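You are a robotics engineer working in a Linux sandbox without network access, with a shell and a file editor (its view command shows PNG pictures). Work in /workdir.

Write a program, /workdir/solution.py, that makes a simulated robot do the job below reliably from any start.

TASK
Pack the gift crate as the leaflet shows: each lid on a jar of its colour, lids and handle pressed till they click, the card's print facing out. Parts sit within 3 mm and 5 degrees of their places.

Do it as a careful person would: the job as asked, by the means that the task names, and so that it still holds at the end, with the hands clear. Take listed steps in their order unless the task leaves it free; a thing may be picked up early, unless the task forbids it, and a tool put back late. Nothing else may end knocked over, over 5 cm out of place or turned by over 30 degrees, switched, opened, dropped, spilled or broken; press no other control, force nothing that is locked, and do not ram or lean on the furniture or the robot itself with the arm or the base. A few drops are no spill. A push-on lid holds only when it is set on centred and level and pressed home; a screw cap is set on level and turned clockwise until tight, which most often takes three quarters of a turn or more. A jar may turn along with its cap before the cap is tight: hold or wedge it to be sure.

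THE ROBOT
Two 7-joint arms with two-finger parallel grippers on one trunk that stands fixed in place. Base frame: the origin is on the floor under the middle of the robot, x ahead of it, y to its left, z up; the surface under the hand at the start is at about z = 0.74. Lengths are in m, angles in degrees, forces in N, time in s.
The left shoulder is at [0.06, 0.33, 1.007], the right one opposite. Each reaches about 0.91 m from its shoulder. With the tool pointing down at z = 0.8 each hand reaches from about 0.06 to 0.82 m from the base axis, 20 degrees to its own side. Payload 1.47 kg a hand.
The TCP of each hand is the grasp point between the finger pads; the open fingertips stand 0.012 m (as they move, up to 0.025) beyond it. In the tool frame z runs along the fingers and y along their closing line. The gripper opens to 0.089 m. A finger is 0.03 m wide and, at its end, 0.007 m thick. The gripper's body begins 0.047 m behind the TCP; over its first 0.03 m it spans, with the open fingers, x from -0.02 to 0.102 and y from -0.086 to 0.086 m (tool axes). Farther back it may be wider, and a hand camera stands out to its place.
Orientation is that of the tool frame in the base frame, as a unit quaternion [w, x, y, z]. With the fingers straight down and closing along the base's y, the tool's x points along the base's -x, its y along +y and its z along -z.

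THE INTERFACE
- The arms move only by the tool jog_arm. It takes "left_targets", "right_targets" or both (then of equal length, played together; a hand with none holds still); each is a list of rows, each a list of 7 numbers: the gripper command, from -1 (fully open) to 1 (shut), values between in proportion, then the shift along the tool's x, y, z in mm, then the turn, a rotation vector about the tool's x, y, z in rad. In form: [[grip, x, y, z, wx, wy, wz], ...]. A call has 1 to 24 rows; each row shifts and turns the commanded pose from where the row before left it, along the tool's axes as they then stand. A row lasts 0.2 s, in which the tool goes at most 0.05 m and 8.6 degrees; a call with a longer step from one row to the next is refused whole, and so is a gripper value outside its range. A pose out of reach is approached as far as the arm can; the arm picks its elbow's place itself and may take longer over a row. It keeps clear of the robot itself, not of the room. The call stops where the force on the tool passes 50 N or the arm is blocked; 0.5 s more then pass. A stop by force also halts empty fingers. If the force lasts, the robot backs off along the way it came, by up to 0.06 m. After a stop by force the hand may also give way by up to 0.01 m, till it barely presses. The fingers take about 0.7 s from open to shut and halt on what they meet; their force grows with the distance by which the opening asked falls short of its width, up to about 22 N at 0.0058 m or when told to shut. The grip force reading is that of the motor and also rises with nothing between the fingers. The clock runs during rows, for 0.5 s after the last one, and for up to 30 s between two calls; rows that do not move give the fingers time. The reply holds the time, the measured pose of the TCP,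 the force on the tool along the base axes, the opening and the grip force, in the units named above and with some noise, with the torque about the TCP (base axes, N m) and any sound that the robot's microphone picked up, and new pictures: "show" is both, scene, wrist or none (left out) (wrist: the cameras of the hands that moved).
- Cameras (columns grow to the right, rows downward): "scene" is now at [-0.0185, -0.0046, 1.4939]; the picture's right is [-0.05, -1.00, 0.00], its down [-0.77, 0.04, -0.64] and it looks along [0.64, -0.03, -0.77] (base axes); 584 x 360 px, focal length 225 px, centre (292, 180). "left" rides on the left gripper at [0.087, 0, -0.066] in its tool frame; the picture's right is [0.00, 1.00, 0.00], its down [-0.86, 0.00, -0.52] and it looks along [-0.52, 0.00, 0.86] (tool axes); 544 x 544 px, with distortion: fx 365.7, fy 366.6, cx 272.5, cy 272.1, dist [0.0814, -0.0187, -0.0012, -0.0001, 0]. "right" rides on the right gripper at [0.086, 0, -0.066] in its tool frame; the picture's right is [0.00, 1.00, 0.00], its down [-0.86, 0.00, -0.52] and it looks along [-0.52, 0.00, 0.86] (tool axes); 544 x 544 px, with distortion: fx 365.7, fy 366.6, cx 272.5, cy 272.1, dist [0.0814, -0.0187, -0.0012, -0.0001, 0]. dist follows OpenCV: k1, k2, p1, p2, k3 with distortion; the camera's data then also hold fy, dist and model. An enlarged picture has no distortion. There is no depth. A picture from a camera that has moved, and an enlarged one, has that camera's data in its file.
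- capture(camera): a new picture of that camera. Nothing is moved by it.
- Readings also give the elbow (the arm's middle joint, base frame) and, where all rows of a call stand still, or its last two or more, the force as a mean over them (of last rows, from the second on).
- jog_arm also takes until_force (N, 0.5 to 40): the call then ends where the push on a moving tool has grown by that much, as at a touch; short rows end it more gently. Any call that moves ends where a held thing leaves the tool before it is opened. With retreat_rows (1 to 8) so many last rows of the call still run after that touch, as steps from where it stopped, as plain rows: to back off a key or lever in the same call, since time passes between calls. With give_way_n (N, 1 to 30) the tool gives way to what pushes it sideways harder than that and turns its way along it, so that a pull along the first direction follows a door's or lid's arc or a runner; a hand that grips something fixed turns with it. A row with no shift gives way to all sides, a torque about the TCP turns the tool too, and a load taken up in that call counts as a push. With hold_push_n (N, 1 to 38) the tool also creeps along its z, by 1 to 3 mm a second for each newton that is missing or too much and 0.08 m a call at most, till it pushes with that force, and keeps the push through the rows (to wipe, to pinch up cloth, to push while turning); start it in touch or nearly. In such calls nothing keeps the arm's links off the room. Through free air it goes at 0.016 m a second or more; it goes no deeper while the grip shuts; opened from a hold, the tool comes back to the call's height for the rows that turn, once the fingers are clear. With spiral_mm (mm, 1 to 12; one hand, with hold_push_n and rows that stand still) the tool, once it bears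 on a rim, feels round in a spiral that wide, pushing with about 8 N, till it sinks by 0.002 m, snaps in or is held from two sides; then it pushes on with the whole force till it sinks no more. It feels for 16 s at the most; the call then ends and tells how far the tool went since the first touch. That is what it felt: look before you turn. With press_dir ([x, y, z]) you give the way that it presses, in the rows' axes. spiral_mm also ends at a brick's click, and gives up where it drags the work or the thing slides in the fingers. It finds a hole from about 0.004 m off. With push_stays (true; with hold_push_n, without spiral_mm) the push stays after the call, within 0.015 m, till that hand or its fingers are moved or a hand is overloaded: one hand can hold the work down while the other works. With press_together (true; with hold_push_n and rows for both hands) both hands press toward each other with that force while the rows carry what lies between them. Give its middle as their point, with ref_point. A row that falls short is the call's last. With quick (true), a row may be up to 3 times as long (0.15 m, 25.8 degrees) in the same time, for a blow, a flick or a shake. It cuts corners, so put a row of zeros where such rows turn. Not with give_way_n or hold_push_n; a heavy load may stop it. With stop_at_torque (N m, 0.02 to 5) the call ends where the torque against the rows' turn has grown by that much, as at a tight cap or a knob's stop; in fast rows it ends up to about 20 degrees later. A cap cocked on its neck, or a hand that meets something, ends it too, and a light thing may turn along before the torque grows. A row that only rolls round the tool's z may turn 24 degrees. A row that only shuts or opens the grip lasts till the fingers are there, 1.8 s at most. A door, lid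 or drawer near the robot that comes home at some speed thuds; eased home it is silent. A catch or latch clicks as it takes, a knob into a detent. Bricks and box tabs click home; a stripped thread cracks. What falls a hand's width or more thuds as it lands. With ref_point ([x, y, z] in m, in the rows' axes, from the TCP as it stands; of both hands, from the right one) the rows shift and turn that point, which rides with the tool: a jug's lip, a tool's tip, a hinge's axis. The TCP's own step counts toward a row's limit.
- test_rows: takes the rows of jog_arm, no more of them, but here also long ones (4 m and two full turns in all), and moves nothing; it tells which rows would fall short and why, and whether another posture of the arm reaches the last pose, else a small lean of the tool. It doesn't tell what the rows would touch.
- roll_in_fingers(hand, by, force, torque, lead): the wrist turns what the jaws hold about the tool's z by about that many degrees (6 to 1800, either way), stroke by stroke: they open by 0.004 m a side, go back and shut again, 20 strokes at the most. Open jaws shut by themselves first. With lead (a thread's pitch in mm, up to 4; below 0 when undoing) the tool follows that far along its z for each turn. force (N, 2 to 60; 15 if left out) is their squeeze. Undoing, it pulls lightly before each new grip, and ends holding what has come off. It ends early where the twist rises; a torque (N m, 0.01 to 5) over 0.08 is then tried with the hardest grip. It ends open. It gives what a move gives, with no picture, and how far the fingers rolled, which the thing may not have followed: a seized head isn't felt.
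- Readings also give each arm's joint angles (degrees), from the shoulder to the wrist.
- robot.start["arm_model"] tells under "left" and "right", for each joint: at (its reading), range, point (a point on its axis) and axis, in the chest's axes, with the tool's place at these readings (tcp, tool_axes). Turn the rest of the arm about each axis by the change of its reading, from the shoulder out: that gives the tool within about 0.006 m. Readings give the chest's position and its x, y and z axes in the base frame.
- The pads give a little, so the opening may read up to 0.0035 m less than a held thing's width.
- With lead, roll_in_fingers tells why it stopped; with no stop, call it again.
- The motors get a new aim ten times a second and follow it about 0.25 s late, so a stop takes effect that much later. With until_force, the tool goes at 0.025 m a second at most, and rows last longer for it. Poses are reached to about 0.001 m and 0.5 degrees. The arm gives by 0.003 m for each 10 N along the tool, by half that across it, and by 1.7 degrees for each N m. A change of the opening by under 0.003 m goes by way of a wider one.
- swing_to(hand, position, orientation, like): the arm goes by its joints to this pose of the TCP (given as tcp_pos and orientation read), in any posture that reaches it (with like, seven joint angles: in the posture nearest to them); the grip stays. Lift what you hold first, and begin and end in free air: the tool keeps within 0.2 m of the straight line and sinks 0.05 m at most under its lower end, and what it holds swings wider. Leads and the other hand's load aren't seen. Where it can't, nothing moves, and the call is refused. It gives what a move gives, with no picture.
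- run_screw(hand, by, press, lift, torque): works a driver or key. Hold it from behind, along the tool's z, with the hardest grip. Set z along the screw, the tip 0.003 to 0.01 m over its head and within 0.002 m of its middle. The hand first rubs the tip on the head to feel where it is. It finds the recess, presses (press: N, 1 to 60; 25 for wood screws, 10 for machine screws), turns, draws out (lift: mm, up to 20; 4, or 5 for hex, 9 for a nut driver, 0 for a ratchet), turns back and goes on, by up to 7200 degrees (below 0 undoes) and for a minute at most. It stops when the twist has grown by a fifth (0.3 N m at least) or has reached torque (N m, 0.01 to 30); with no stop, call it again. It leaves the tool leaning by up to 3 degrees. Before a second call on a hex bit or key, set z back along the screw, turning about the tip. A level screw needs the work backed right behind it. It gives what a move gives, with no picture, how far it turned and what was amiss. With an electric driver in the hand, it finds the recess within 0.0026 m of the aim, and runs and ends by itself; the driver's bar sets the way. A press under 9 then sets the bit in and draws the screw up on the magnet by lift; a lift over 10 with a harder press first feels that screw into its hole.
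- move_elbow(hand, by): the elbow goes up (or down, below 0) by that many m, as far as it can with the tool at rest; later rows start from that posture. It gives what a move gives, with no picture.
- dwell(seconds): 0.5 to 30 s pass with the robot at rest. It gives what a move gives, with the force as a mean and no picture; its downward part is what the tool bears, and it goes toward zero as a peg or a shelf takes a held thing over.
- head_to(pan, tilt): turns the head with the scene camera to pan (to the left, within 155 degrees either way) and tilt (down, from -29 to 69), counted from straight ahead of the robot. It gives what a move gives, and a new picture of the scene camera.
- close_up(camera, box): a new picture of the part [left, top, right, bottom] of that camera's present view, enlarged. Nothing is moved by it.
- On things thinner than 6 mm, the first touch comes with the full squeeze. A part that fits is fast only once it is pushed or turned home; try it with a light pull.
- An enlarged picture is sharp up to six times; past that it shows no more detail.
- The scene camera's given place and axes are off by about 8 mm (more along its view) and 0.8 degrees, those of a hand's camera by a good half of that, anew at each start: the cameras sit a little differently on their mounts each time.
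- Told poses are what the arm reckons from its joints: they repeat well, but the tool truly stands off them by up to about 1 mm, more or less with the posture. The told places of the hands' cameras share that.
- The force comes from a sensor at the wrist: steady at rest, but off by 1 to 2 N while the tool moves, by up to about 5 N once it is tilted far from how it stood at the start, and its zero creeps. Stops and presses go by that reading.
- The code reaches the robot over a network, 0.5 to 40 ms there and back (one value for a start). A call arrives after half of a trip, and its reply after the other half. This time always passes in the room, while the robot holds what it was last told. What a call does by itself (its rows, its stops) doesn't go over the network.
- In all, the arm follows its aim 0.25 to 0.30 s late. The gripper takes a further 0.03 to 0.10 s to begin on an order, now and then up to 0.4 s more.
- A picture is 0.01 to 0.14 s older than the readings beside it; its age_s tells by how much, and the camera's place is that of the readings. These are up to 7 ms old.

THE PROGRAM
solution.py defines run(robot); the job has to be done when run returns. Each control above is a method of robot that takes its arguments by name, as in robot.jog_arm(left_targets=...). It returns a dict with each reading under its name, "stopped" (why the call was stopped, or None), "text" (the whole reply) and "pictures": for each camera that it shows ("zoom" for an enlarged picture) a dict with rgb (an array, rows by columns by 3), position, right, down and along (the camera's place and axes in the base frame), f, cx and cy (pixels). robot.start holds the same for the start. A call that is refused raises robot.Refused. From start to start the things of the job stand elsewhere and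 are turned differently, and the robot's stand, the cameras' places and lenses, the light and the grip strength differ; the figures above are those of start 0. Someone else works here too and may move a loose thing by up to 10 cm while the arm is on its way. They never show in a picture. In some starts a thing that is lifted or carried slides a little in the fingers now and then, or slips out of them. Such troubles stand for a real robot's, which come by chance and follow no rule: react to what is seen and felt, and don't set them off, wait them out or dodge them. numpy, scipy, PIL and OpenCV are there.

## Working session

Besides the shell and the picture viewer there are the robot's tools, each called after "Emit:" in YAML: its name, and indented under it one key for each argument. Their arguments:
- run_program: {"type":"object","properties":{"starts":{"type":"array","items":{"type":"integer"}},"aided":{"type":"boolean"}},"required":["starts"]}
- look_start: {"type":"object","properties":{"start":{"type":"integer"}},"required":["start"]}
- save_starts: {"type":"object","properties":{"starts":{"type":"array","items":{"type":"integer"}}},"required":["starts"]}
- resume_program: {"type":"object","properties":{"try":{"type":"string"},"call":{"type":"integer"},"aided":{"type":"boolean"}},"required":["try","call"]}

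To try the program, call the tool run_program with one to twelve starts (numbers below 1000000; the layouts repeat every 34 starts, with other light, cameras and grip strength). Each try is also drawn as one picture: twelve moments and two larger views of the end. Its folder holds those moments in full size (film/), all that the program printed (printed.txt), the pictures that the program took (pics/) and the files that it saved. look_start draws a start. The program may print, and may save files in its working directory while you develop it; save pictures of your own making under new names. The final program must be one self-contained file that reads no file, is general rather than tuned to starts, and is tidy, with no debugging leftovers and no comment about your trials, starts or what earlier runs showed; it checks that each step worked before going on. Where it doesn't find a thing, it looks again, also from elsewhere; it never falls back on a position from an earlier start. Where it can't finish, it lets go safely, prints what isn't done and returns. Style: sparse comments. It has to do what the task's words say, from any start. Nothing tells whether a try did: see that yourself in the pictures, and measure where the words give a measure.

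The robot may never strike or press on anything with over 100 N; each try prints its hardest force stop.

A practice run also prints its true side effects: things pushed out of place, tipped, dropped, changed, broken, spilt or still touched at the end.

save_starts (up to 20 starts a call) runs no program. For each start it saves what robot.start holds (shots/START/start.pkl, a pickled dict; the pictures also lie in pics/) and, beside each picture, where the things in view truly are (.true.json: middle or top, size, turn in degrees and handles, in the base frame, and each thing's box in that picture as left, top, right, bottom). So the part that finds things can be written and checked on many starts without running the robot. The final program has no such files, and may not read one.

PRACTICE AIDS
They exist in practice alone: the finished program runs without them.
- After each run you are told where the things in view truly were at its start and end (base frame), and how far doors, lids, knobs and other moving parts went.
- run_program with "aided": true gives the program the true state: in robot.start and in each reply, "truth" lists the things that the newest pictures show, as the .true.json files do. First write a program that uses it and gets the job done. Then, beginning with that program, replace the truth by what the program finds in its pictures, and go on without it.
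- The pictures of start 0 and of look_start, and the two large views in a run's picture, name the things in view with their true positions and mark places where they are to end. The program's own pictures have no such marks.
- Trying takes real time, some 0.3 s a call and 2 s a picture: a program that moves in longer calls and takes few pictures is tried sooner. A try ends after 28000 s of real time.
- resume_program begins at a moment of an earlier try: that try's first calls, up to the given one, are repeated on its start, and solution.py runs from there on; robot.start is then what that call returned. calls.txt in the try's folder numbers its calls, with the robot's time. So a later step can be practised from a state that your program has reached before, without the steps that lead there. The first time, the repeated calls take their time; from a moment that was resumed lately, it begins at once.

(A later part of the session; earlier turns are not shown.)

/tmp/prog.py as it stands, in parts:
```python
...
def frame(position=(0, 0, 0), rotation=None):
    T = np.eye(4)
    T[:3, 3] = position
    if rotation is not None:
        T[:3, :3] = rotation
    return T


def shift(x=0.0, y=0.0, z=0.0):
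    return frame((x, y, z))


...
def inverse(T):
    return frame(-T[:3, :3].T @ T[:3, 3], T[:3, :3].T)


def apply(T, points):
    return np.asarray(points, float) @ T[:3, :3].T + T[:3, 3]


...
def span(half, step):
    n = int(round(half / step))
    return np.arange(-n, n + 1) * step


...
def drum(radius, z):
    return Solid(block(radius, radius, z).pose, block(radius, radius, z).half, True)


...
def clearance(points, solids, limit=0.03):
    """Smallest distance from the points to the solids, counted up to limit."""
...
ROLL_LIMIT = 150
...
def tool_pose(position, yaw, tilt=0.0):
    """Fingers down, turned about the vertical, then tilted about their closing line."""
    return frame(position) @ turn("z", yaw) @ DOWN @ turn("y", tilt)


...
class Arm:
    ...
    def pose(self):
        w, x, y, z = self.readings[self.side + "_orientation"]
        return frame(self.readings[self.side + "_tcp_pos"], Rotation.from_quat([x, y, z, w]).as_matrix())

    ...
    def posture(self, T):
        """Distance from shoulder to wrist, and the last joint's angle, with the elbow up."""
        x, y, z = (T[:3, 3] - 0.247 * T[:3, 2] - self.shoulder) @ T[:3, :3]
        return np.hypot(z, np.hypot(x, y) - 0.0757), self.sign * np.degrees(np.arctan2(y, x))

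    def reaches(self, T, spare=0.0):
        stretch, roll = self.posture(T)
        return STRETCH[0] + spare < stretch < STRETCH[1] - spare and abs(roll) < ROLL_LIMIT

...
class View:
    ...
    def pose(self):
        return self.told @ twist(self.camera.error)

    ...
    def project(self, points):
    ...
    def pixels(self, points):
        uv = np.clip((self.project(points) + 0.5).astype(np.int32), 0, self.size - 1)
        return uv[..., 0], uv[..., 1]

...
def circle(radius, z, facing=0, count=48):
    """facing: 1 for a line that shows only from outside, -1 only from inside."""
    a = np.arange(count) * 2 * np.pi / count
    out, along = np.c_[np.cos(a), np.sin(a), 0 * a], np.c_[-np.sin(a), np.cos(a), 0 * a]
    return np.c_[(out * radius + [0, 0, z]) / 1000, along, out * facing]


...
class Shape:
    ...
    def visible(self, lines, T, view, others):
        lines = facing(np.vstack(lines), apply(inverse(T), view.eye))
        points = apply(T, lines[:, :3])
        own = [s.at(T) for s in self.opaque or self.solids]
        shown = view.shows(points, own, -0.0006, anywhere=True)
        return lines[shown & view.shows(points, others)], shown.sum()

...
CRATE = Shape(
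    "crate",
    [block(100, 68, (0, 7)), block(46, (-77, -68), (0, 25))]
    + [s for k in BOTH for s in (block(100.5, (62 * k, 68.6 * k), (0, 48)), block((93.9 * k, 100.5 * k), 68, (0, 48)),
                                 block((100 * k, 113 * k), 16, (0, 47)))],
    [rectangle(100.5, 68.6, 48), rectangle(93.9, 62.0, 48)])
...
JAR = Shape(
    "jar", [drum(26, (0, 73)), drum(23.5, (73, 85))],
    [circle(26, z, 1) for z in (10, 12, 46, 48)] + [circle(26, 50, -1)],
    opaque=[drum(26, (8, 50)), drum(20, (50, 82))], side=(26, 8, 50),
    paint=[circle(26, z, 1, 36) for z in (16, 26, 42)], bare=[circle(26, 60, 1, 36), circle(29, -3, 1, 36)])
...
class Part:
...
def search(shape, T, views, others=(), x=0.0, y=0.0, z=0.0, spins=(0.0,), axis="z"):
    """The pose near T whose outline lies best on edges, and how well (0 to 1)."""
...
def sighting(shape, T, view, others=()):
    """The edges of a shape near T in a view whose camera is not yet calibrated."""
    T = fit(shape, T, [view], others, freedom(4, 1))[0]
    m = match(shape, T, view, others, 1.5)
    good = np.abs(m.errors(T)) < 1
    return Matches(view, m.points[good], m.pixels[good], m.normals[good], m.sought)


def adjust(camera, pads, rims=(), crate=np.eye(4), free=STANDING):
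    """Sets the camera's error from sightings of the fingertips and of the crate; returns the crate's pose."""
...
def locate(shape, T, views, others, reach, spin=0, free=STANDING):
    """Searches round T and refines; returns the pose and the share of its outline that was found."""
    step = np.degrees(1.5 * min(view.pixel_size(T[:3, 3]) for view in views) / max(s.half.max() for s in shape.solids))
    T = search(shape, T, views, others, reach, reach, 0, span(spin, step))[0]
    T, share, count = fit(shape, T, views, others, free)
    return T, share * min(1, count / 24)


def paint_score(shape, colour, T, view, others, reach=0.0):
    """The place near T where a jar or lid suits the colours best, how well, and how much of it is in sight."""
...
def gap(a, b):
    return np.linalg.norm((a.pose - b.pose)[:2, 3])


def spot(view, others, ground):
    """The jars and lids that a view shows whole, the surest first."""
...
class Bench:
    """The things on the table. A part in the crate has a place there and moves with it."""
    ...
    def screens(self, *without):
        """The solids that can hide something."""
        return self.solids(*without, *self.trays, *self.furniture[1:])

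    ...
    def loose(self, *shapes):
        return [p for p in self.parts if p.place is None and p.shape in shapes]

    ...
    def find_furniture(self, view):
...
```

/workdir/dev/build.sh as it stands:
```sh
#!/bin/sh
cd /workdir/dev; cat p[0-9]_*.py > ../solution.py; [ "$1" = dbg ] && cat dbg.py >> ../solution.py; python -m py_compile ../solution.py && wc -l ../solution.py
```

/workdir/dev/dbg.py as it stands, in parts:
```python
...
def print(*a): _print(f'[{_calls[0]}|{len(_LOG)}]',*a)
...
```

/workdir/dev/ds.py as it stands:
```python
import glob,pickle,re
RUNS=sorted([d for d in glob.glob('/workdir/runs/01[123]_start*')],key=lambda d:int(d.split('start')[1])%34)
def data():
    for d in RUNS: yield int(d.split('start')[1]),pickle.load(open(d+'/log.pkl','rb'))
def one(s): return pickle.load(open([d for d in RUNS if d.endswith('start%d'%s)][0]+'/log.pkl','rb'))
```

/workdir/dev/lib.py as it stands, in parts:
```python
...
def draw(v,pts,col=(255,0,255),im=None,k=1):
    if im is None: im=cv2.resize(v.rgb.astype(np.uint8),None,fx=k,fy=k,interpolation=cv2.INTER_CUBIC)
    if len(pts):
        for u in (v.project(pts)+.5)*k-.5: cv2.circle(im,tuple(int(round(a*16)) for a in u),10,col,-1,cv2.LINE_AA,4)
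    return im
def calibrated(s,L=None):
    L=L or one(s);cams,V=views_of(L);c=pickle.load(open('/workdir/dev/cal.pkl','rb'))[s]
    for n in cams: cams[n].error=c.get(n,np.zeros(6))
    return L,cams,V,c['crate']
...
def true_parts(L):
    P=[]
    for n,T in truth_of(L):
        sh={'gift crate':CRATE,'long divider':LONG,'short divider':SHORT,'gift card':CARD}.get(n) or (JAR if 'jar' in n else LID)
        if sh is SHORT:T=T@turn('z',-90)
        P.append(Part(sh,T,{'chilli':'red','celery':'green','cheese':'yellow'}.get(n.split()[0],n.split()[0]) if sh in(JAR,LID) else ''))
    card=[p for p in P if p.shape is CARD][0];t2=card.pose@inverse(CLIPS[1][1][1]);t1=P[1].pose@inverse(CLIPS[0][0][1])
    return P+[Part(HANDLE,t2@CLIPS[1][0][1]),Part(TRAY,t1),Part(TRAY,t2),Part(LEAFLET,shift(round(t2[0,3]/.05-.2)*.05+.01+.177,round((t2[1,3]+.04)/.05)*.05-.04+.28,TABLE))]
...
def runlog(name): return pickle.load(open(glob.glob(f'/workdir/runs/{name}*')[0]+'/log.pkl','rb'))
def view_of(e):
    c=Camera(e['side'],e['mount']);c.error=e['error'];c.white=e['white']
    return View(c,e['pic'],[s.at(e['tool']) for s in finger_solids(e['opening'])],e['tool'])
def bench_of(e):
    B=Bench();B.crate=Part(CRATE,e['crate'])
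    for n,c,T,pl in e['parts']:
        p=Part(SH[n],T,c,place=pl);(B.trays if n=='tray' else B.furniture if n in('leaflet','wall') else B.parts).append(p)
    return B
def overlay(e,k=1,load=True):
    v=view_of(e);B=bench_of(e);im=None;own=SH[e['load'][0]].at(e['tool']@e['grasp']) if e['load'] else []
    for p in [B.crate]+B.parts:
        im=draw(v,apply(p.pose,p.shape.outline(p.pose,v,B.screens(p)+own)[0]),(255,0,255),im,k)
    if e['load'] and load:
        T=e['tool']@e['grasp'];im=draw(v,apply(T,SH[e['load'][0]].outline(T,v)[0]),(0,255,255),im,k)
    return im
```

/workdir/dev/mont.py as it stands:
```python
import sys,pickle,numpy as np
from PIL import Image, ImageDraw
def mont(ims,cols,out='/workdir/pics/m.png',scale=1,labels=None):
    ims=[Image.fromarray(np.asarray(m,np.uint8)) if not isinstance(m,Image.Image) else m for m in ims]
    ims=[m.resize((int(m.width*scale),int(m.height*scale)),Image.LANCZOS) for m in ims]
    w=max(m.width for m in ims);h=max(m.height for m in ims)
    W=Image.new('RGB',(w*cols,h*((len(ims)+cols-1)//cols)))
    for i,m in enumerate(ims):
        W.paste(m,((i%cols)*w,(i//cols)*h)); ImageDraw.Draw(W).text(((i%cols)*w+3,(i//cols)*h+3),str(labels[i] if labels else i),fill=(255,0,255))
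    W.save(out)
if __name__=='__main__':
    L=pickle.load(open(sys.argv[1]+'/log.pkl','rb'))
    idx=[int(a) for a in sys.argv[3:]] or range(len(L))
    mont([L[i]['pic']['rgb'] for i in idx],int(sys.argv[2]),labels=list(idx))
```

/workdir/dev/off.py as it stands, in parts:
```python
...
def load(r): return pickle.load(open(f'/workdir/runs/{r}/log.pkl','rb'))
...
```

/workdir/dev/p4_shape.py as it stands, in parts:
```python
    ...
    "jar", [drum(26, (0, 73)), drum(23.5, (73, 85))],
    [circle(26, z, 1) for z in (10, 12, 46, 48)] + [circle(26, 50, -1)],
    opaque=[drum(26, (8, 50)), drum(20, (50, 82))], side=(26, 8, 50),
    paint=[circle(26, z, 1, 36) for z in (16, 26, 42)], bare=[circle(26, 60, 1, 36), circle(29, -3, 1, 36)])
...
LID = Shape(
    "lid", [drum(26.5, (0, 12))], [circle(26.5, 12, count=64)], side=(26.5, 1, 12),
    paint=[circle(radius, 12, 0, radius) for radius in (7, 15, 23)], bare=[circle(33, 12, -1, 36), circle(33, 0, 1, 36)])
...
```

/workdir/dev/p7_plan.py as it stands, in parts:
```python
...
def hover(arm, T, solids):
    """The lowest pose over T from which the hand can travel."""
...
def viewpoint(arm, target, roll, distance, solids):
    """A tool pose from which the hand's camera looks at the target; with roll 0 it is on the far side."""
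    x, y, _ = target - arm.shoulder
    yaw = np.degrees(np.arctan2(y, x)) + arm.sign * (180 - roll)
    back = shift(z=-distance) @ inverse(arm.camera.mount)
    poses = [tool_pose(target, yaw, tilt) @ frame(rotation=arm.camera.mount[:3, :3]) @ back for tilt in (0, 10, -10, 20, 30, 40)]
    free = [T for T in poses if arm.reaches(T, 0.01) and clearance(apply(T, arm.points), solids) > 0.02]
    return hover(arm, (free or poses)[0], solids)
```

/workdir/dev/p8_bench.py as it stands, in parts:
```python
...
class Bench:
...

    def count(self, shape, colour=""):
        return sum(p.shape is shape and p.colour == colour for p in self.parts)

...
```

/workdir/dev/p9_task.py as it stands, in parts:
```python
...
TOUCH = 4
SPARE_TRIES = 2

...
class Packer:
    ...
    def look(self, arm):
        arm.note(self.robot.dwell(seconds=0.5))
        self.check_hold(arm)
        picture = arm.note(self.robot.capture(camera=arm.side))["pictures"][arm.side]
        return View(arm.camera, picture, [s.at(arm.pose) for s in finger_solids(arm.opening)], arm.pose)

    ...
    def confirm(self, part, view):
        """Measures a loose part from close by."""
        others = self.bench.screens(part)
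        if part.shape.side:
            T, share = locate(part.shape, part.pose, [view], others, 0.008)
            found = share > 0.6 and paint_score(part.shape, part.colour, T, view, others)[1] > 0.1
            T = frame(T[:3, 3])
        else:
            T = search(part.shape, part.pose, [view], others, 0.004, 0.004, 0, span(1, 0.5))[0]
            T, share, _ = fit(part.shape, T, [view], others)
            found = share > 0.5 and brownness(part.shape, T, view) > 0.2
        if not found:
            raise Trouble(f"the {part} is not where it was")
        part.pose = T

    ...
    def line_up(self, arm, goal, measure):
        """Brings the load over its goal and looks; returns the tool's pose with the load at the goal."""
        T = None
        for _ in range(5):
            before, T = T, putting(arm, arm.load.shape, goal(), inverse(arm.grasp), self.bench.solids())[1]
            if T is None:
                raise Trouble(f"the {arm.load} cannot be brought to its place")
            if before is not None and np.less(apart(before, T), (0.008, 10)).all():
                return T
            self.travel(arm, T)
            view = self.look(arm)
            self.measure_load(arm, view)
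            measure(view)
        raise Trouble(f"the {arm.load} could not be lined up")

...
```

Emit:
run_program:
  starts: [11,0,3]
  aided: true

```text
start 11: the program ran to its end; ended at 389 s after 241 calls; force stops 0; side effects: none; picture: runs/015_start11/film.png
truly, at the start (base frame, m): gift crate middle [0.59, -0.06, 0.764], turned -90.0 degrees; long divider middle [0.728, 0.22, 0.766], turned -90.0 degrees; short divider middle [0.654, 0.22, 0.766], turned 0.0 degrees; short divider middle [0.691, 0.22, 0.766], turned 0.0 degrees; chilli jar middle [0.605, 0.136, 0.786], turned 26.0 degrees; chilli jar middle [0.793, 0.286, 0.782], turned 39.0 degrees; celery jar middle [0.355, 0.198, 0.782], turned -130.0 degrees; celery jar middle [0.367, 0.082, 0.782], turned -160.0 degrees; cheese jar middle [0.589, 0.314, 0.786], turned 157.0 degrees; cheese jar middle [0.543, 0.225, 0.786], turned 22.0 degrees; gift card middle [0.732, -0.304, 0.774], turned -90.0 degrees; red lid middle [0.514, -0.346, 0.75], turned -90.0 degrees; red lid middle [0.456, 0.001, 0.746], turned 114.0 degrees; green lid middle [0.396, -0.428, 0.746], turned -83.0 degrees; green lid middle [0.664, -0.315, 0.75], turned 6.0 degrees; yellow lid middle [0.714, -0.102, 0.746], turned -172.0 degrees
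truly, at the end (base frame, m): gift crate middle [0.59, -0.061, 0.764], turned -90.0 degrees; long divider middle [0.594, -0.061, 0.767], turned -90.0 degrees; short divider middle [0.594, -0.093, 0.767], turned 91.0 degrees; short divider middle [0.594, -0.029, 0.767], turned -90.0 degrees; chilli jar middle [0.605, 0.136, 0.786], turned 26.0 degrees; chilli jar middle [0.793, 0.286, 0.782], turned 39.0 degrees; celery jar middle [0.355, 0.198, 0.782], turned -130.0 degrees; celery jar middle [0.367, 0.082, 0.782], turned -160.0 degrees; cheese jar middle [0.589, 0.314, 0.786], turned 157.0 degrees; cheese jar middle [0.61, 0.24, 0.786], turned 25.0 degrees; gift card middle [0.732, -0.304, 0.774], turned -90.0 degrees; red lid middle [0.514, -0.346, 0.75], turned -90.0 degrees; red lid middle [0.456, 0.001, 0.746], turned 114.0 degrees; green lid middle [0.396, -0.428, 0.746], turned -83.0 degrees; green lid middle [0.664, -0.315, 0.75], turned 6.0 degrees; yellow lid middle [0.714, -0.102, 0.746], turned -172.0 degrees
[145|20] Trying again: the yellow jar is not where it was.
[193|30] Trying again: the yellow jar is not where it was.
[241|40] Trying again: the yellow jar is not where it was.
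[241|40]     Packer(robot).work()
    ~~~~~~~~~~~~~~~~~~^^
  File "solution.py", line 1427, in work
    self.pack(places)
    ~~~~~~~~~^^^^^^^^
  File "solution.py", line 1392, in pack
    pick = self.fetch(part, self.goal(place), pick)
  File "solution.py", line 1258, in fetch
    self.confirm(part, self.look(arm))
    ~~~~~~~~~~~~^^^^^^^^^^^^^^^^^^^^^^
  File "solution.py", line 1221, in confirm
    raise Trouble(f"the {part} is not where it was")
<run_path>.Trouble: the yellow jar is not where it was

[241|40] calls 241 cpu 60

start 0: the program ran to its end; ended at 643 s after 428 calls; force stops 0; side effects: none; picture: runs/015_start0/film.png
truly, at the start (base frame, m): gift crate middle [0.59, -0.06, 0.764], turned -90.0 degrees; long divider middle [0.728, 0.22, 0.766], turned -90.0 degrees; short divider middle [0.654, 0.22, 0.766], turned 0.0 degrees; short divider middle [0.691, 0.22, 0.766], turned 0.0 degrees; chilli jar middle [0.862, 0.22, 0.782], turned -77.0 degrees; chilli jar middle [0.428, -0.105, 0.782], turned -154.0 degrees; celery jar middle [0.512, 0.3, 0.786], turned -90.0 degrees; celery jar middle [0.73, 0.012, 0.782], turned -93.0 degrees; cheese jar middle [0.411, 0.309, 0.782], turned 124.0 degrees; cheese jar middle [0.41, 0.135, 0.782], turned 51.0 degrees; gift card middle [0.748, -0.31, 0.774], turned -91.0 degrees; red lid middle [0.388, -0.231, 0.746], turned 69.0 degrees; red lid middle [0.686, -0.286, 0.75], turned 84.0 degrees; green lid middle [0.652, -0.358, 0.75], turned -102.0 degrees; green lid middle [0.708, -0.061, 0.746], turned 94.0 degrees; yellow lid middle [0.425, 0.029, 0.746], turned 11.0 degrees
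truly, at the end (base frame, m): gift crate middle [0.589, -0.06, 0.764], turned -90.0 degrees; long divider middle [0.593, -0.06, 0.767], turned -90.0 degrees; short divider middle [0.593, -0.092, 0.767], turned 90.0 degrees; short divider middle [0.593, -0.028, 0.767], turned -90.0 degrees; chilli jar middle [0.862, 0.22, 0.782], turned -77.0 degrees; chilli jar middle [0.626, 0.004, 0.789], turned -161.0 degrees; celery jar middle [0.5, 0.213, 0.77], turned 0.0 degrees; celery jar middle [0.625, -0.061, 0.789], turned -123.0 degrees; cheese jar middle [0.562, -0.125, 0.789], turned 109.0 degrees; cheese jar middle [0.625, -0.125, 0.789], turned 13.0 degrees; gift card middle [0.748, -0.31, 0.774], turned -91.0 degrees; red lid middle [0.388, -0.231, 0.746], turned 69.0 degrees; red lid middle [0.686, -0.286, 0.75], turned 84.0 degrees; green lid middle [0.652, -0.358, 0.75], turned -102.0 degrees; green lid middle [0.708, -0.061, 0.746], turned 94.0 degrees; yellow lid middle [0.425, 0.029, 0.746], turned 11.0 degrees
[230|31]     jog_arm t=348.9 stopped in row 4 (left hand): the held thing left the tool; the commanded pose is now the measured one 
[230|31] Trying again: the green jar slipped out of the fingers.
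[301|42] green jar (0, 0) short 1.2 
[343|46] yellow jar off [1.  0.6]
[380|50] Trying again: the red jar is not where it was.
[428|60] Trying again: the red jar is not where it was.
[428|60] un
    Packer(robot).work()
    ~~~~~~~~~~~~~~~~~~^^
  File "solution.py", line 1427, in work
    self.pack(places)
    ~~~~~~~~~^^^^^^^^
  File "solution.py", line 1392, in pack
    pick = self.fetch(part, self.goal(place), pick)
  File "solution.py", line 1258, in fetch
    self.confirm(part, self.look(arm))
    ~~~~~~~~~~~~^^^^^^^^^^^^^^^^^^^^^^
  File "solution.py", line 1221, in confirm
    raise Trouble(f"the {part} is not where it was")
<run_path>.Trouble: the red jar is not where it was

[428|60] calls 428 cpu 73

start 3: the program ran to its end; ended at 132 s after 81 calls; force stops 0; side effects: none; picture: runs/015_start3/film.png
truly, at the start (base frame, m): gift crate middle [0.585, -0.047, 0.764], turned -85.0 degrees; long divider middle [0.731, 0.233, 0.766], turned -89.0 degrees; short divider middle [0.657, 0.232, 0.766], turned 1.0 degrees; short divider middle [0.694, 0.232, 0.766], turned 1.0 degrees; chilli jar middle [0.373, 0.11, 0.782], turned -18.0 degrees; chilli jar middle [0.516, 0.15, 0.786], turned -9.0 degrees; celery jar middle [0.514, 0.31, 0.786], turned -89.0 degrees; celery jar middle [0.598, 0.151, 0.786], turned 111.0 degrees; cheese jar middle [0.597, 0.27, 0.786], turned 88.0 degrees; cheese jar middle [0.515, 0.23, 0.786], turned -49.0 degrees; gift card middle [0.732, -0.304, 0.774], turned -90.0 degrees; red lid middle [0.42, -0.171, 0.746], turned 82.0 degrees; red lid middle [0.728, -0.123, 0.746], turned 75.0 degrees; green lid middle [0.425, 0.028, 0.746], turned -169.0 degrees; green lid middle [0.618, -0.245, 0.75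], turned 2.0 degrees; yellow lid middle [0.382, -0.263, 0.746], turned -143.0 degrees
truly, at the end (base frame, m): gift crate middle [0.585, -0.047, 0.764], turned -85.0 degrees; long divider middle [0.731, 0.233, 0.766], turned -89.0 degrees; short divider middle [0.657, 0.232, 0.766], turned 1.0 degrees; short divider middle [0.694, 0.232, 0.766], turned 1.0 degrees; chilli jar middle [0.373, 0.11, 0.782], turned -18.0 degrees; chilli jar middle [0.516, 0.15, 0.786], turned -9.0 degrees; celery jar middle [0.514, 0.31, 0.786], turned -89.0 degrees; celery jar middle [0.598, 0.151, 0.786], turned 111.0 degrees; cheese jar middle [0.597, 0.27, 0.786], turned 88.0 degrees; cheese jar middle [0.515, 0.23, 0.786], turned -49.0 degrees; gift card middle [0.732, -0.304, 0.774], turned -90.0 degrees; red lid middle [0.42, -0.171, 0.746], turned 82.0 degrees; red lid middle [0.728, -0.123, 0.746], turned 75.0 degrees; green lid middle [0.425, 0.028, 0.746], turned -169.0 degrees; green lid middle [0.618, -0.245, 0.75], turned 2.0 degrees; yellow lid middle [0.382, -0.263, 0.746], turned -143.0 degrees
[47|10] Trying again: no long divider is in sight and in reach.
[64|12] Trying again: no long divider is in sight and in reach.
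[81|14] Trying again: no long divider is in sight and in reach.
[81|14]  ~~~~^^^^^^^^^^^^^
  File "solution.py", line 1438, in run
    Packer(robot).work()
    ~~~~~~~~~~~~~~~~~~^^
  File "solution.py", line 1427, in work
    self.pack(places)
    ~~~~~~~~~^^^^^^^^
  File "solution.py", line 1390, in pack
    place, part, pick = self.choose(places)
                        ~~~~~~~~~~~^^^^^^^^
  File "solution.py", line 1382, in choose
    raise Trouble(f"no {places[0].shape.name} is in sight and in reach")
<run_path>.Trouble: no long divider is in sight and in reach

[81|14] calls 81 cpu 39
```

```bash
cd /workdir/dev; cat >> lib.py <<'E'
def show(items,cols=3,k=1):
    ims=[];lab=[];cache={}
    for n,i in items:
        L=cache.setdefault(n,None) or runlog(n);cache[n]=L;ims.append(overlay(L[i],k));lab.append(f"{n} {i} {L[i]['tag']}")
    mont(ims,cols,labels=lab)
E
python -c "
from lib import *
show([('015_start11',19),('015_start11',29),('015_start0',30),('015_start0',31),('015_start0',49),('015_start3',8)])"; sed -n 222,234p ../runs/015_start0/calls.txt; cat ../runs/015_start0/printed.txt | head -5
```

```text
222 337.5 s jog_arm
223 340.4 s jog_arm
224 341.3 s jog_arm
225 342.0 s jog_arm
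226 342.7 s jog_arm
227 343.4 s jog_arm
228 345.1 s jog_arm
229 346.8 s jog_arm
230 348.9 s jog_arm
231 349.6 s jog_arm
232 352.1 s jog_arm
233 353.0 s swing_to
234 353.0 s close_up
[230|31]     jog_arm t=348.9 stopped in row 4 (left hand): the held thing left the tool; the commanded pose is now the measured one 
[230|31] Trying again: the green jar slipped out of the fingers.
[301|42] green jar (0, 0) short 1.2 
[343|46] yellow jar off [1.  0.6]
[380|50] Trying again: the red jar is not where it was.
```

View /workdir/pics/m.png

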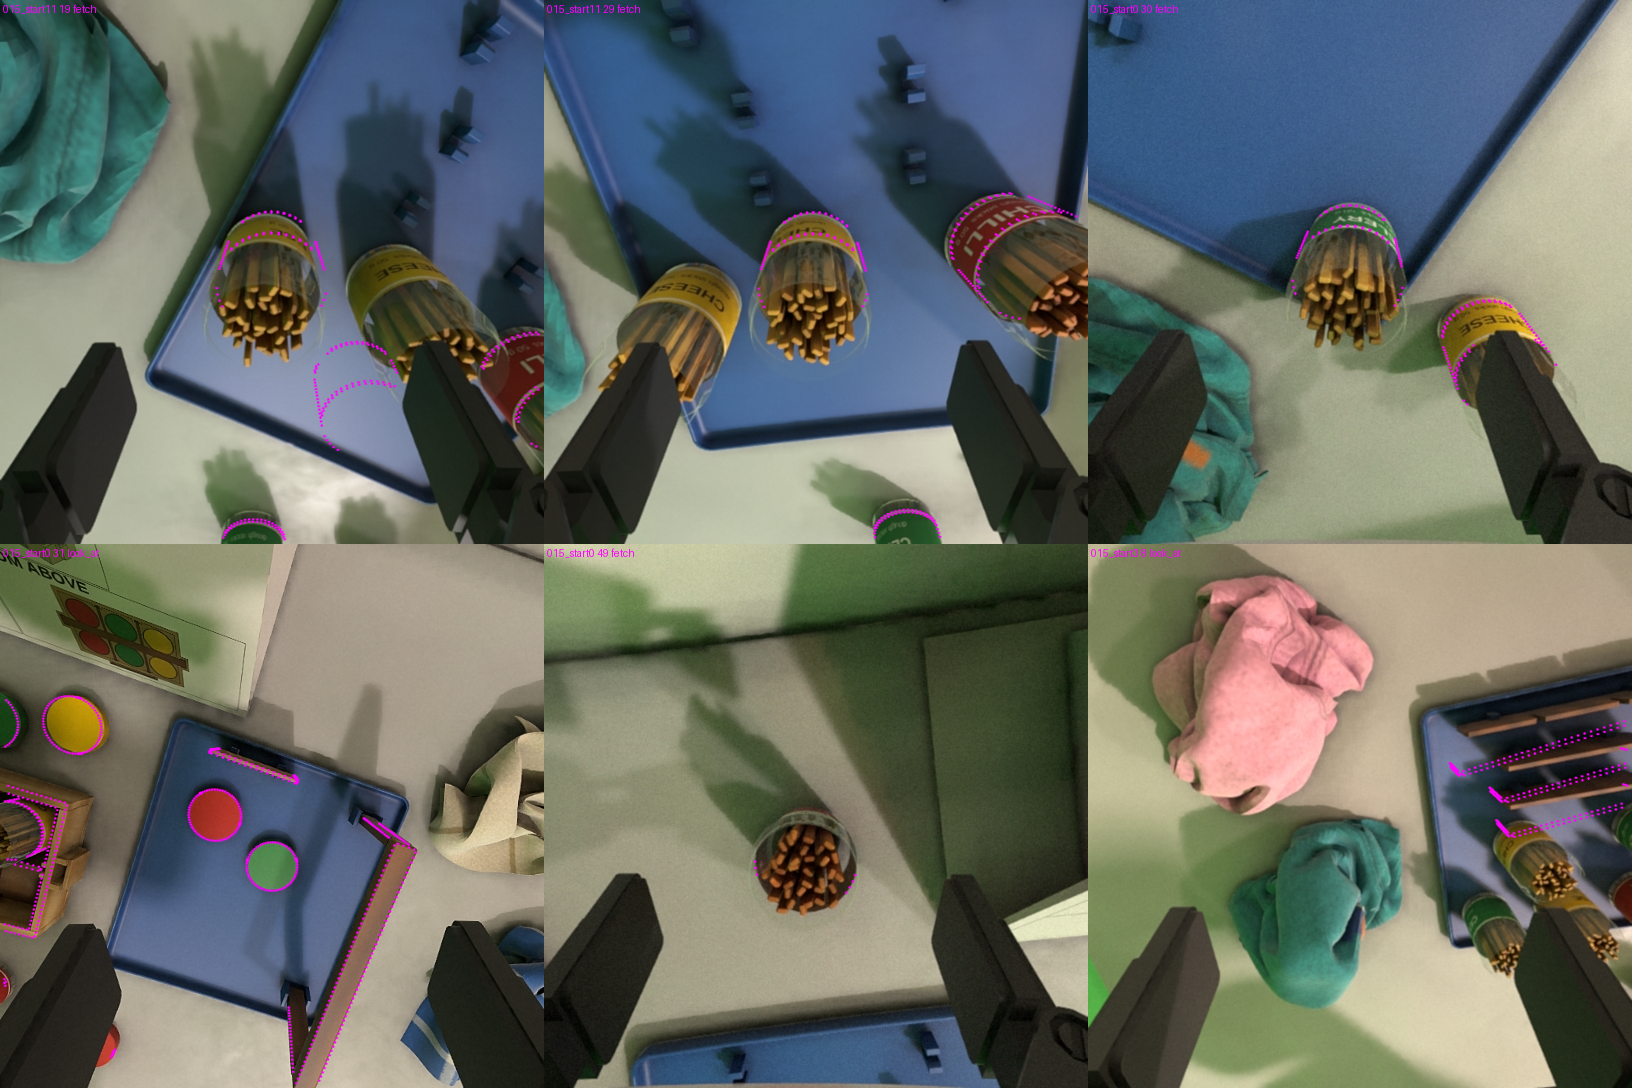

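```bash
cd /workdir/dev; cat > t2.py <<'E'
from lib import *
for s,L in data():
    L,cams,V,C=calibrated(s,L);P=true_parts(L);B=Bench();B.crate=Part(CRATE,C[1]);out=[]
    for views in([],V[:1],V[1:5],V[:5]):
        cams['scene'].error=np.zeros(6)
        if views:
            near=search(CRATE,C[1],views,(),.03,.03,0,span(3,1))[0]
            adjust(cams['scene'],[],[sighting(CRATE,near,v) for v in views],C[1],np.zeros(6))
        B.find_furniture(V[0])
        out.append(' '.join(str(((t.pose-tt.pose)[:2,3]*1e3).round().astype(int)) for t,tt in zip(B.trays+B.furniture[:1],P[-3:])))
    print(s,' | '.join(out))
for n,i,c in(('015_start11',19,'yellow'),('015_start11',29,'yellow'),('015_start0',49,'red')):
    e=runlog(n)[i];v=view_of(e);B=bench_of(e);p=min(B.loose(JAR),key=lambda p:np.linalg.norm((p.pose-e['tool'])[:2,3]))
    T,sh=locate(JAR,p.pose,[v],B.screens(p),.008);print(sh,(T-p.pose)[:2,3],paint_score(JAR,c,T,v,B.screens(p))[1:])
    pts=apply(T,JAR.visible(JAR.paint,T,v,())[0][:,:3])
    if len(pts):
        u,w=v.pixels(pts);print(np.percentile(cv2.cvtColor(v.rgb/v.camera.white.astype(np.float32),cv2.COLOR_RGB2HSV)[w,u],[20,50,80],axis=0).T,v.camera.white)
E
python t2.py
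```

```text
0 [-11 -15] [-11  -4] [-12 -28] | [-5  0] [-4  4] [  2 -15] | [-4  1] [-4  5] [  3 -15] | [-4  1] [-4  4] [  3 -15]
1 [-17  -4] [-18 -10] [-11  -4] | [-6  1] [-6 -2] [0 1] | [-5  0] [-3  0] [1 1] | [-5  0] [-3  0] [1 1]
2 [-4 -9] [-3 -5] [-1 -9] | [-4  0] [-4  2] [ 0 -1] | [-4  1] [-4  2] [1 0] | [-4  1] [-4  2] [1 0]
3 [-14   7] [-14   9] [-12   7] | [-3  1] [-5  3] [1 1] | [-3  1] [-4  3] [0 1] | [-3  1] [-4  3] [0 1]
4 [  4 -26] [ 10 -25] [ 9 -8] | [-3  2] [-3  4] [ 0 19] | [-3  3] [-2  4] [ 1 20] | [-3  2] [-2  4] [ 0 20]
5 [-8  6] [-5 12] [-6 10] | [-4 -1] [-4  2] [-1  0] | [-3  0] [-4  3] [1 1] | [-3  0] [-4  3] [1 1]
6 [-10  -1] [-16   4] [-9 16] | [-2  1] [-6  3] [ 3 18] | [-3  2] [-4  3] [ 4 19] | [-3  2] [-4  3] [ 3 19]
7 [ 1 10] [-4  0] [ 9 17] | [-6  4] [-5 -6] [ 3 14] | [-3  2] [-3  3] [ 1 12] | [-3  2] [-3  3] [ 0 12]
8 [-8 10] [-4  7] [ 1 12] | [-3  1] [-4  2] [-1  1] | [-3  1] [-3  3] [0 2] | [-3  1] [-3  3] [0 1]
9 [ 6 29] [15 14] [25 12] | [-4  0] [-2 -1] [ -2 -13] | [-9  2] [ -7 -12] [  4 -10] | [-8 10] [ -7 -10] [  3 -10]
44 [2 5] [-11   9] [-6 -7] | [ 0 -3] [-6  2] [ -5 -14] | [-2 -3] [2 1] [ -4 -13] | [-2 -3] [2 1] [ -4 -13]
45 [ -3 -11] [-5 -5] [ -6 -26] | [-1  0] [-4  2] [ -3 -14] | [-2  1] [-3  2] [ -3 -12] | [-2  1] [-3  2] [ -3 -12]
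46 [-15  13] [-14  14] [-9 14] | [-6 -1] [-6  0] [1 0] | [-4 -1] [-4  1] [ 1 -1] | [-4 -1] [-4  1] [ 1 -1]
47 [-16  17] [-7  8] [-4 19] | [-5  1] [-4  1] [1 2] | [-3  0] [-3  2] [1 1] | [-3  0] [-3  2] [1 1]
14 [-9 -3] [-5  0] [-4 -3] | [-1 -1] [-7  2] [ 1 -2] | [-4  2] [-5  2] [1 2] | [-3  2] [-5  2] [0 2]
49 [-2  4] [-7  6] [2 5] | [-1 -1] [-7  2] [ 1 -1] | [-1  0] [-4  3] [2 0] | [-1  0] [-5  2] [1 0]
50 [-15  -9] [-17   9] [-23  -8] | [ 0 -9] [-2  6] [-4 -8] | [  6 -10] [ 3 13] [-3 -9] | [  5 -10] [ 3 12] [-3 -9]
51 [-7 -7] [ 0 -5] [ 0 -7] | [-5  1] [3 3] [3 2] | [-4  1] [3 3] [2 2] | [-4  1] [3 3] [2 2]
52 [-10  14] [-3  7] [ 3 15] | [-8  2] [-4 -2] [2 2] | [-5  2] [-3  2] [2 1] | [-5  2] [-3  2] [2 1]
53 [ 26 -10] [ 27 -23] [-25 -70] | [-6  4] [ 3 -4] [  6 -46] | [-1 10] [ 0 -4] [  9 -46] | [-1 10] [ 0 -4] [  8 -46]
0.5 [-0.0051  0.001 ] (np.float64(0.75), np.float64(1.0))
[[ 43.4542  47.7459  52.2946]
 [  0.6275   0.6841   0.7165]
 [ 86.2075  93.9319 100.3212]] [1.0486 1.0601 0.872 ]
0.5909090909090909 [-0.0029  0.0018] (np.float64(0.6428571428571429), np.float64(1.0))
[[ 40.3458  41.7639  43.4904]
 [  0.5908   0.6655   0.6922]
 [ 97.8417 116.8188 129.3113]] [1.0486 1.0601 0.872 ]
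0.2916666666666667 [ 0.0004 -0.0003] (np.float64(0.0), 0.0)
```

```bash
cd /workdir/dev; cat >> lib.py <<'E'
def true_pose(e,p):
    t=min((t for t in e['truth'] if p.shape.name.split()[-1] in t['name'].split()),key=lambda t:np.linalg.norm(np.array(t['centre'][:2])-p.pose[:2,3]))
    return shift(*t['centre'][:2],p.pose[2,3])
def crop(v,T,half=90,k=3,lines=None,z=.045):
    c=v.project(apply(T,[[0,0,z]]))[0].round().astype(int);im=draw(v,apply(T,lines) if lines is not None else [],k=k)
    im=np.pad(im,((half*k,)*2,(half*k,)*2,(0,0)));return im[c[1]*k:(c[1]+2*half)*k,c[0]*k:(c[0]+2*half)*k]
E
cat > t2.py <<'E'
from lib import *
c=pickle.load(open('cal.pkl','rb'))
for n,s in(('015_start3',3),('015_start0',0)):
    L=runlog(n)
    for side in('right','left'): print(s,side,([e for e in L if e['side']==side][-1]['error']*1e3).round(1),(c[s][side]*1e3).round(1))
ims=[]
for n,i in(('015_start11',19),('015_start0',30),('015_start0',49)):
    e=runlog(n)[i];v=view_of(e);B=bench_of(e);p=min(B.loose(JAR),key=lambda p:np.linalg.norm((p.pose-e['tool'])[:2,3]));T=true_pose(e,p)
    ims+=[crop(v,T),crop(v,T,lines=np.vstack([circle(26,8,0,40),circle(26,50,0,40),circle(26,72,0,24),circle(23.5,85,0,40)])[:,:3])]
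mont(ims[::2]+ims[1::2],3)
E
python t2.py
```

```text
3 right [ 3.2  0.6  8.5 -2.2  2.3  4.9] [ 3.7  2.7  9.4 -2.   4.7  4. ]
3 left [-1.9 -3.6  4.3 -7.5 -0.1 -1.4] [-1.8 -2.8  4.  -4.3 -0.5 -2.4]
0 right [-0.9 -4.7  9.7  0.5 -0.5  7.7] [ 1.2 -5.9  8.7  0.7  0.5  7.3]
0 left [ 6.4  3.9 -6.1 -9.2 -1.6 -2.8] [ 6.3  3.3 -6.  -9.5 -0.4 -1.8]
```

View /workdir/pics/m.png

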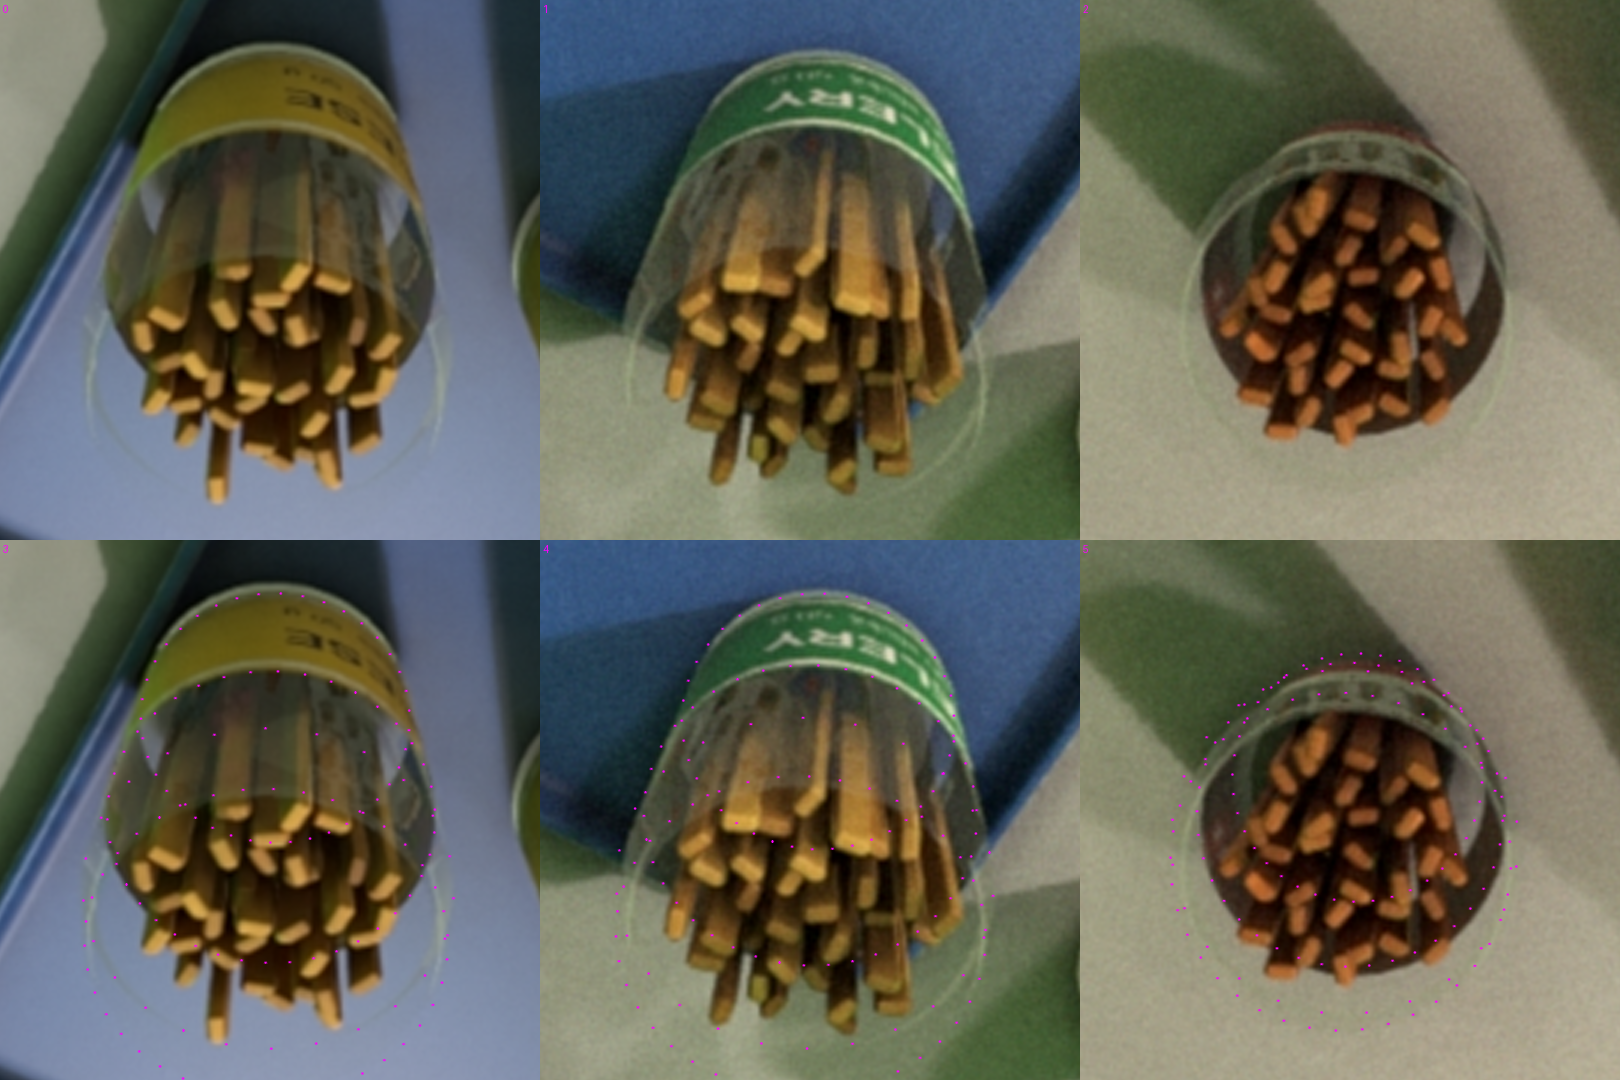

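```bash
cd /workdir/dev; python - <<'E'
s=open('p4_shape.py').read()
s=s.replace("[circle(26, z, 1) for z in (10, 12, 46, 48)] + [circle(26, 50, -1)],","[circle(26, 12, 1), circle(26, 46, 1), circle(26, 50, count=64)],")
s=s.replace("opaque=[drum(26, (8, 50)), drum(20, (50, 82))]","opaque=[drum(26, (8, 49)), drum(20, (49, 80))]")
open('p4_shape.py','w').write(s)
s=open('p7_plan.py').read()
s=s.replace('''    poses = [tool_pose(target, yaw, tilt) @ frame(rotation=arm.camera.mount[:3, :3]) @ back for tilt in (0, 10, -10, 20, 30, 40)]
    free = [T for T in poses if arm.reaches(T, 0.01) and clearance(apply(T, arm.points), solids) > 0.02]
    return hover(arm, (free or poses)[0], solids)
''','''    poses = [hover(arm, tool_pose(target, yaw, tilt) @ frame(rotation=arm.camera.mount[:3, :3]) @ back, solids)
             for tilt in (0, 10, -10, 20, -20, 30, -30, 40, 50, 60)]

    def squint(T):
        x, y, z = apply(inverse(T @ arm.camera.mount), target)
        return max(np.hypot(x, y) / z, 0.1) + (abs(arm.posture(T)[1]) > ROLL_LIMIT)

    return min(poses, key=squint)
''')
open('p7_plan.py','w').write(s)
s=open('p9_task.py').read()
s=s.replace('''            found = share > 0.6 and paint_score(part.shape, part.colour, T, view, others)[1] > 0.1
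''','''            _, score, in_sight = paint_score(part.shape, part.colour, T, view, others)
            found = share > 0.5 and (score > 0.1 or in_sight < 0.3 or share > 0.8)
            if share < 0.7: print("weak", part, round(share, 2), round(score, 2))
''')
s=s.replace('''            self.confirm(part, self.look(arm))
''','''            view = self.look(arm)
            self.bench.update(view)
            self.confirm(part, view)
''')
s=s.replace("SPARE_TRIES = 2","SPARE_TRIES = 1")
open('p9_task.py','w').write(s)
s=open('p8_bench.py').read()
s=s.replace('''    def count(''','''    def update(self, view):
        """Follows loose jars and lids that have been moved into the view."""
        for seen in spot(view, self.screens(*self.loose(JAR, LID)), self.ground):
            known = min(self.loose(JAR, LID), key=lambda p: gap(p, seen), default=None)
            if known and gap(known, seen) < 0.012:
                known.pose = seen.pose if seen.blur < known.blur and str(seen) == str(known) else known.pose
            elif seen.quality > 0.6:
                twins = [p for p in self.loose(seen.shape) if p.colour == seen.colour and gap(p, seen) < 0.12]
                gone = [p for p in twins if paint_score(p.shape, p.colour, p.pose, view, self.screens(p), 0.006)[1] < 0.4]
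                if gone:
                    min(gone, key=lambda p: gap(p, seen)).pose = seen.pose
                    print("moved", seen, seen.pose[:2, 3].round(3))

    def count(''')
open('p8_bench.py','w').write(s)
E
./build.sh dbg; (python t6.py 0 1 2 3 4 5 6 7 8 9 > /tmp/a.txt &  python t6.py 44 45 46 47 14 49 50 51 52 53 > /tmp/b.txt; wait); cat /tmp/a.txt /tmp/b.txt | tr -d "'" | grep -v 'FP \[\] noscene \[\] none \[\] weak \[\]'
```

```text
1490 ../solution.py
0 unl 3 FP [] noscene [red jar] none [] weak []
7 unl 4 FP [] noscene [yellow jar] none [(yellow jar, [0.4, -0.08])] weak []
46 unl 1 FP [] noscene [green lid] none [(green lid, [0.68, -0.55])] weak []
47 unl 2 FP [] noscene [] none [] weak [(red jar, 0.47)]
```

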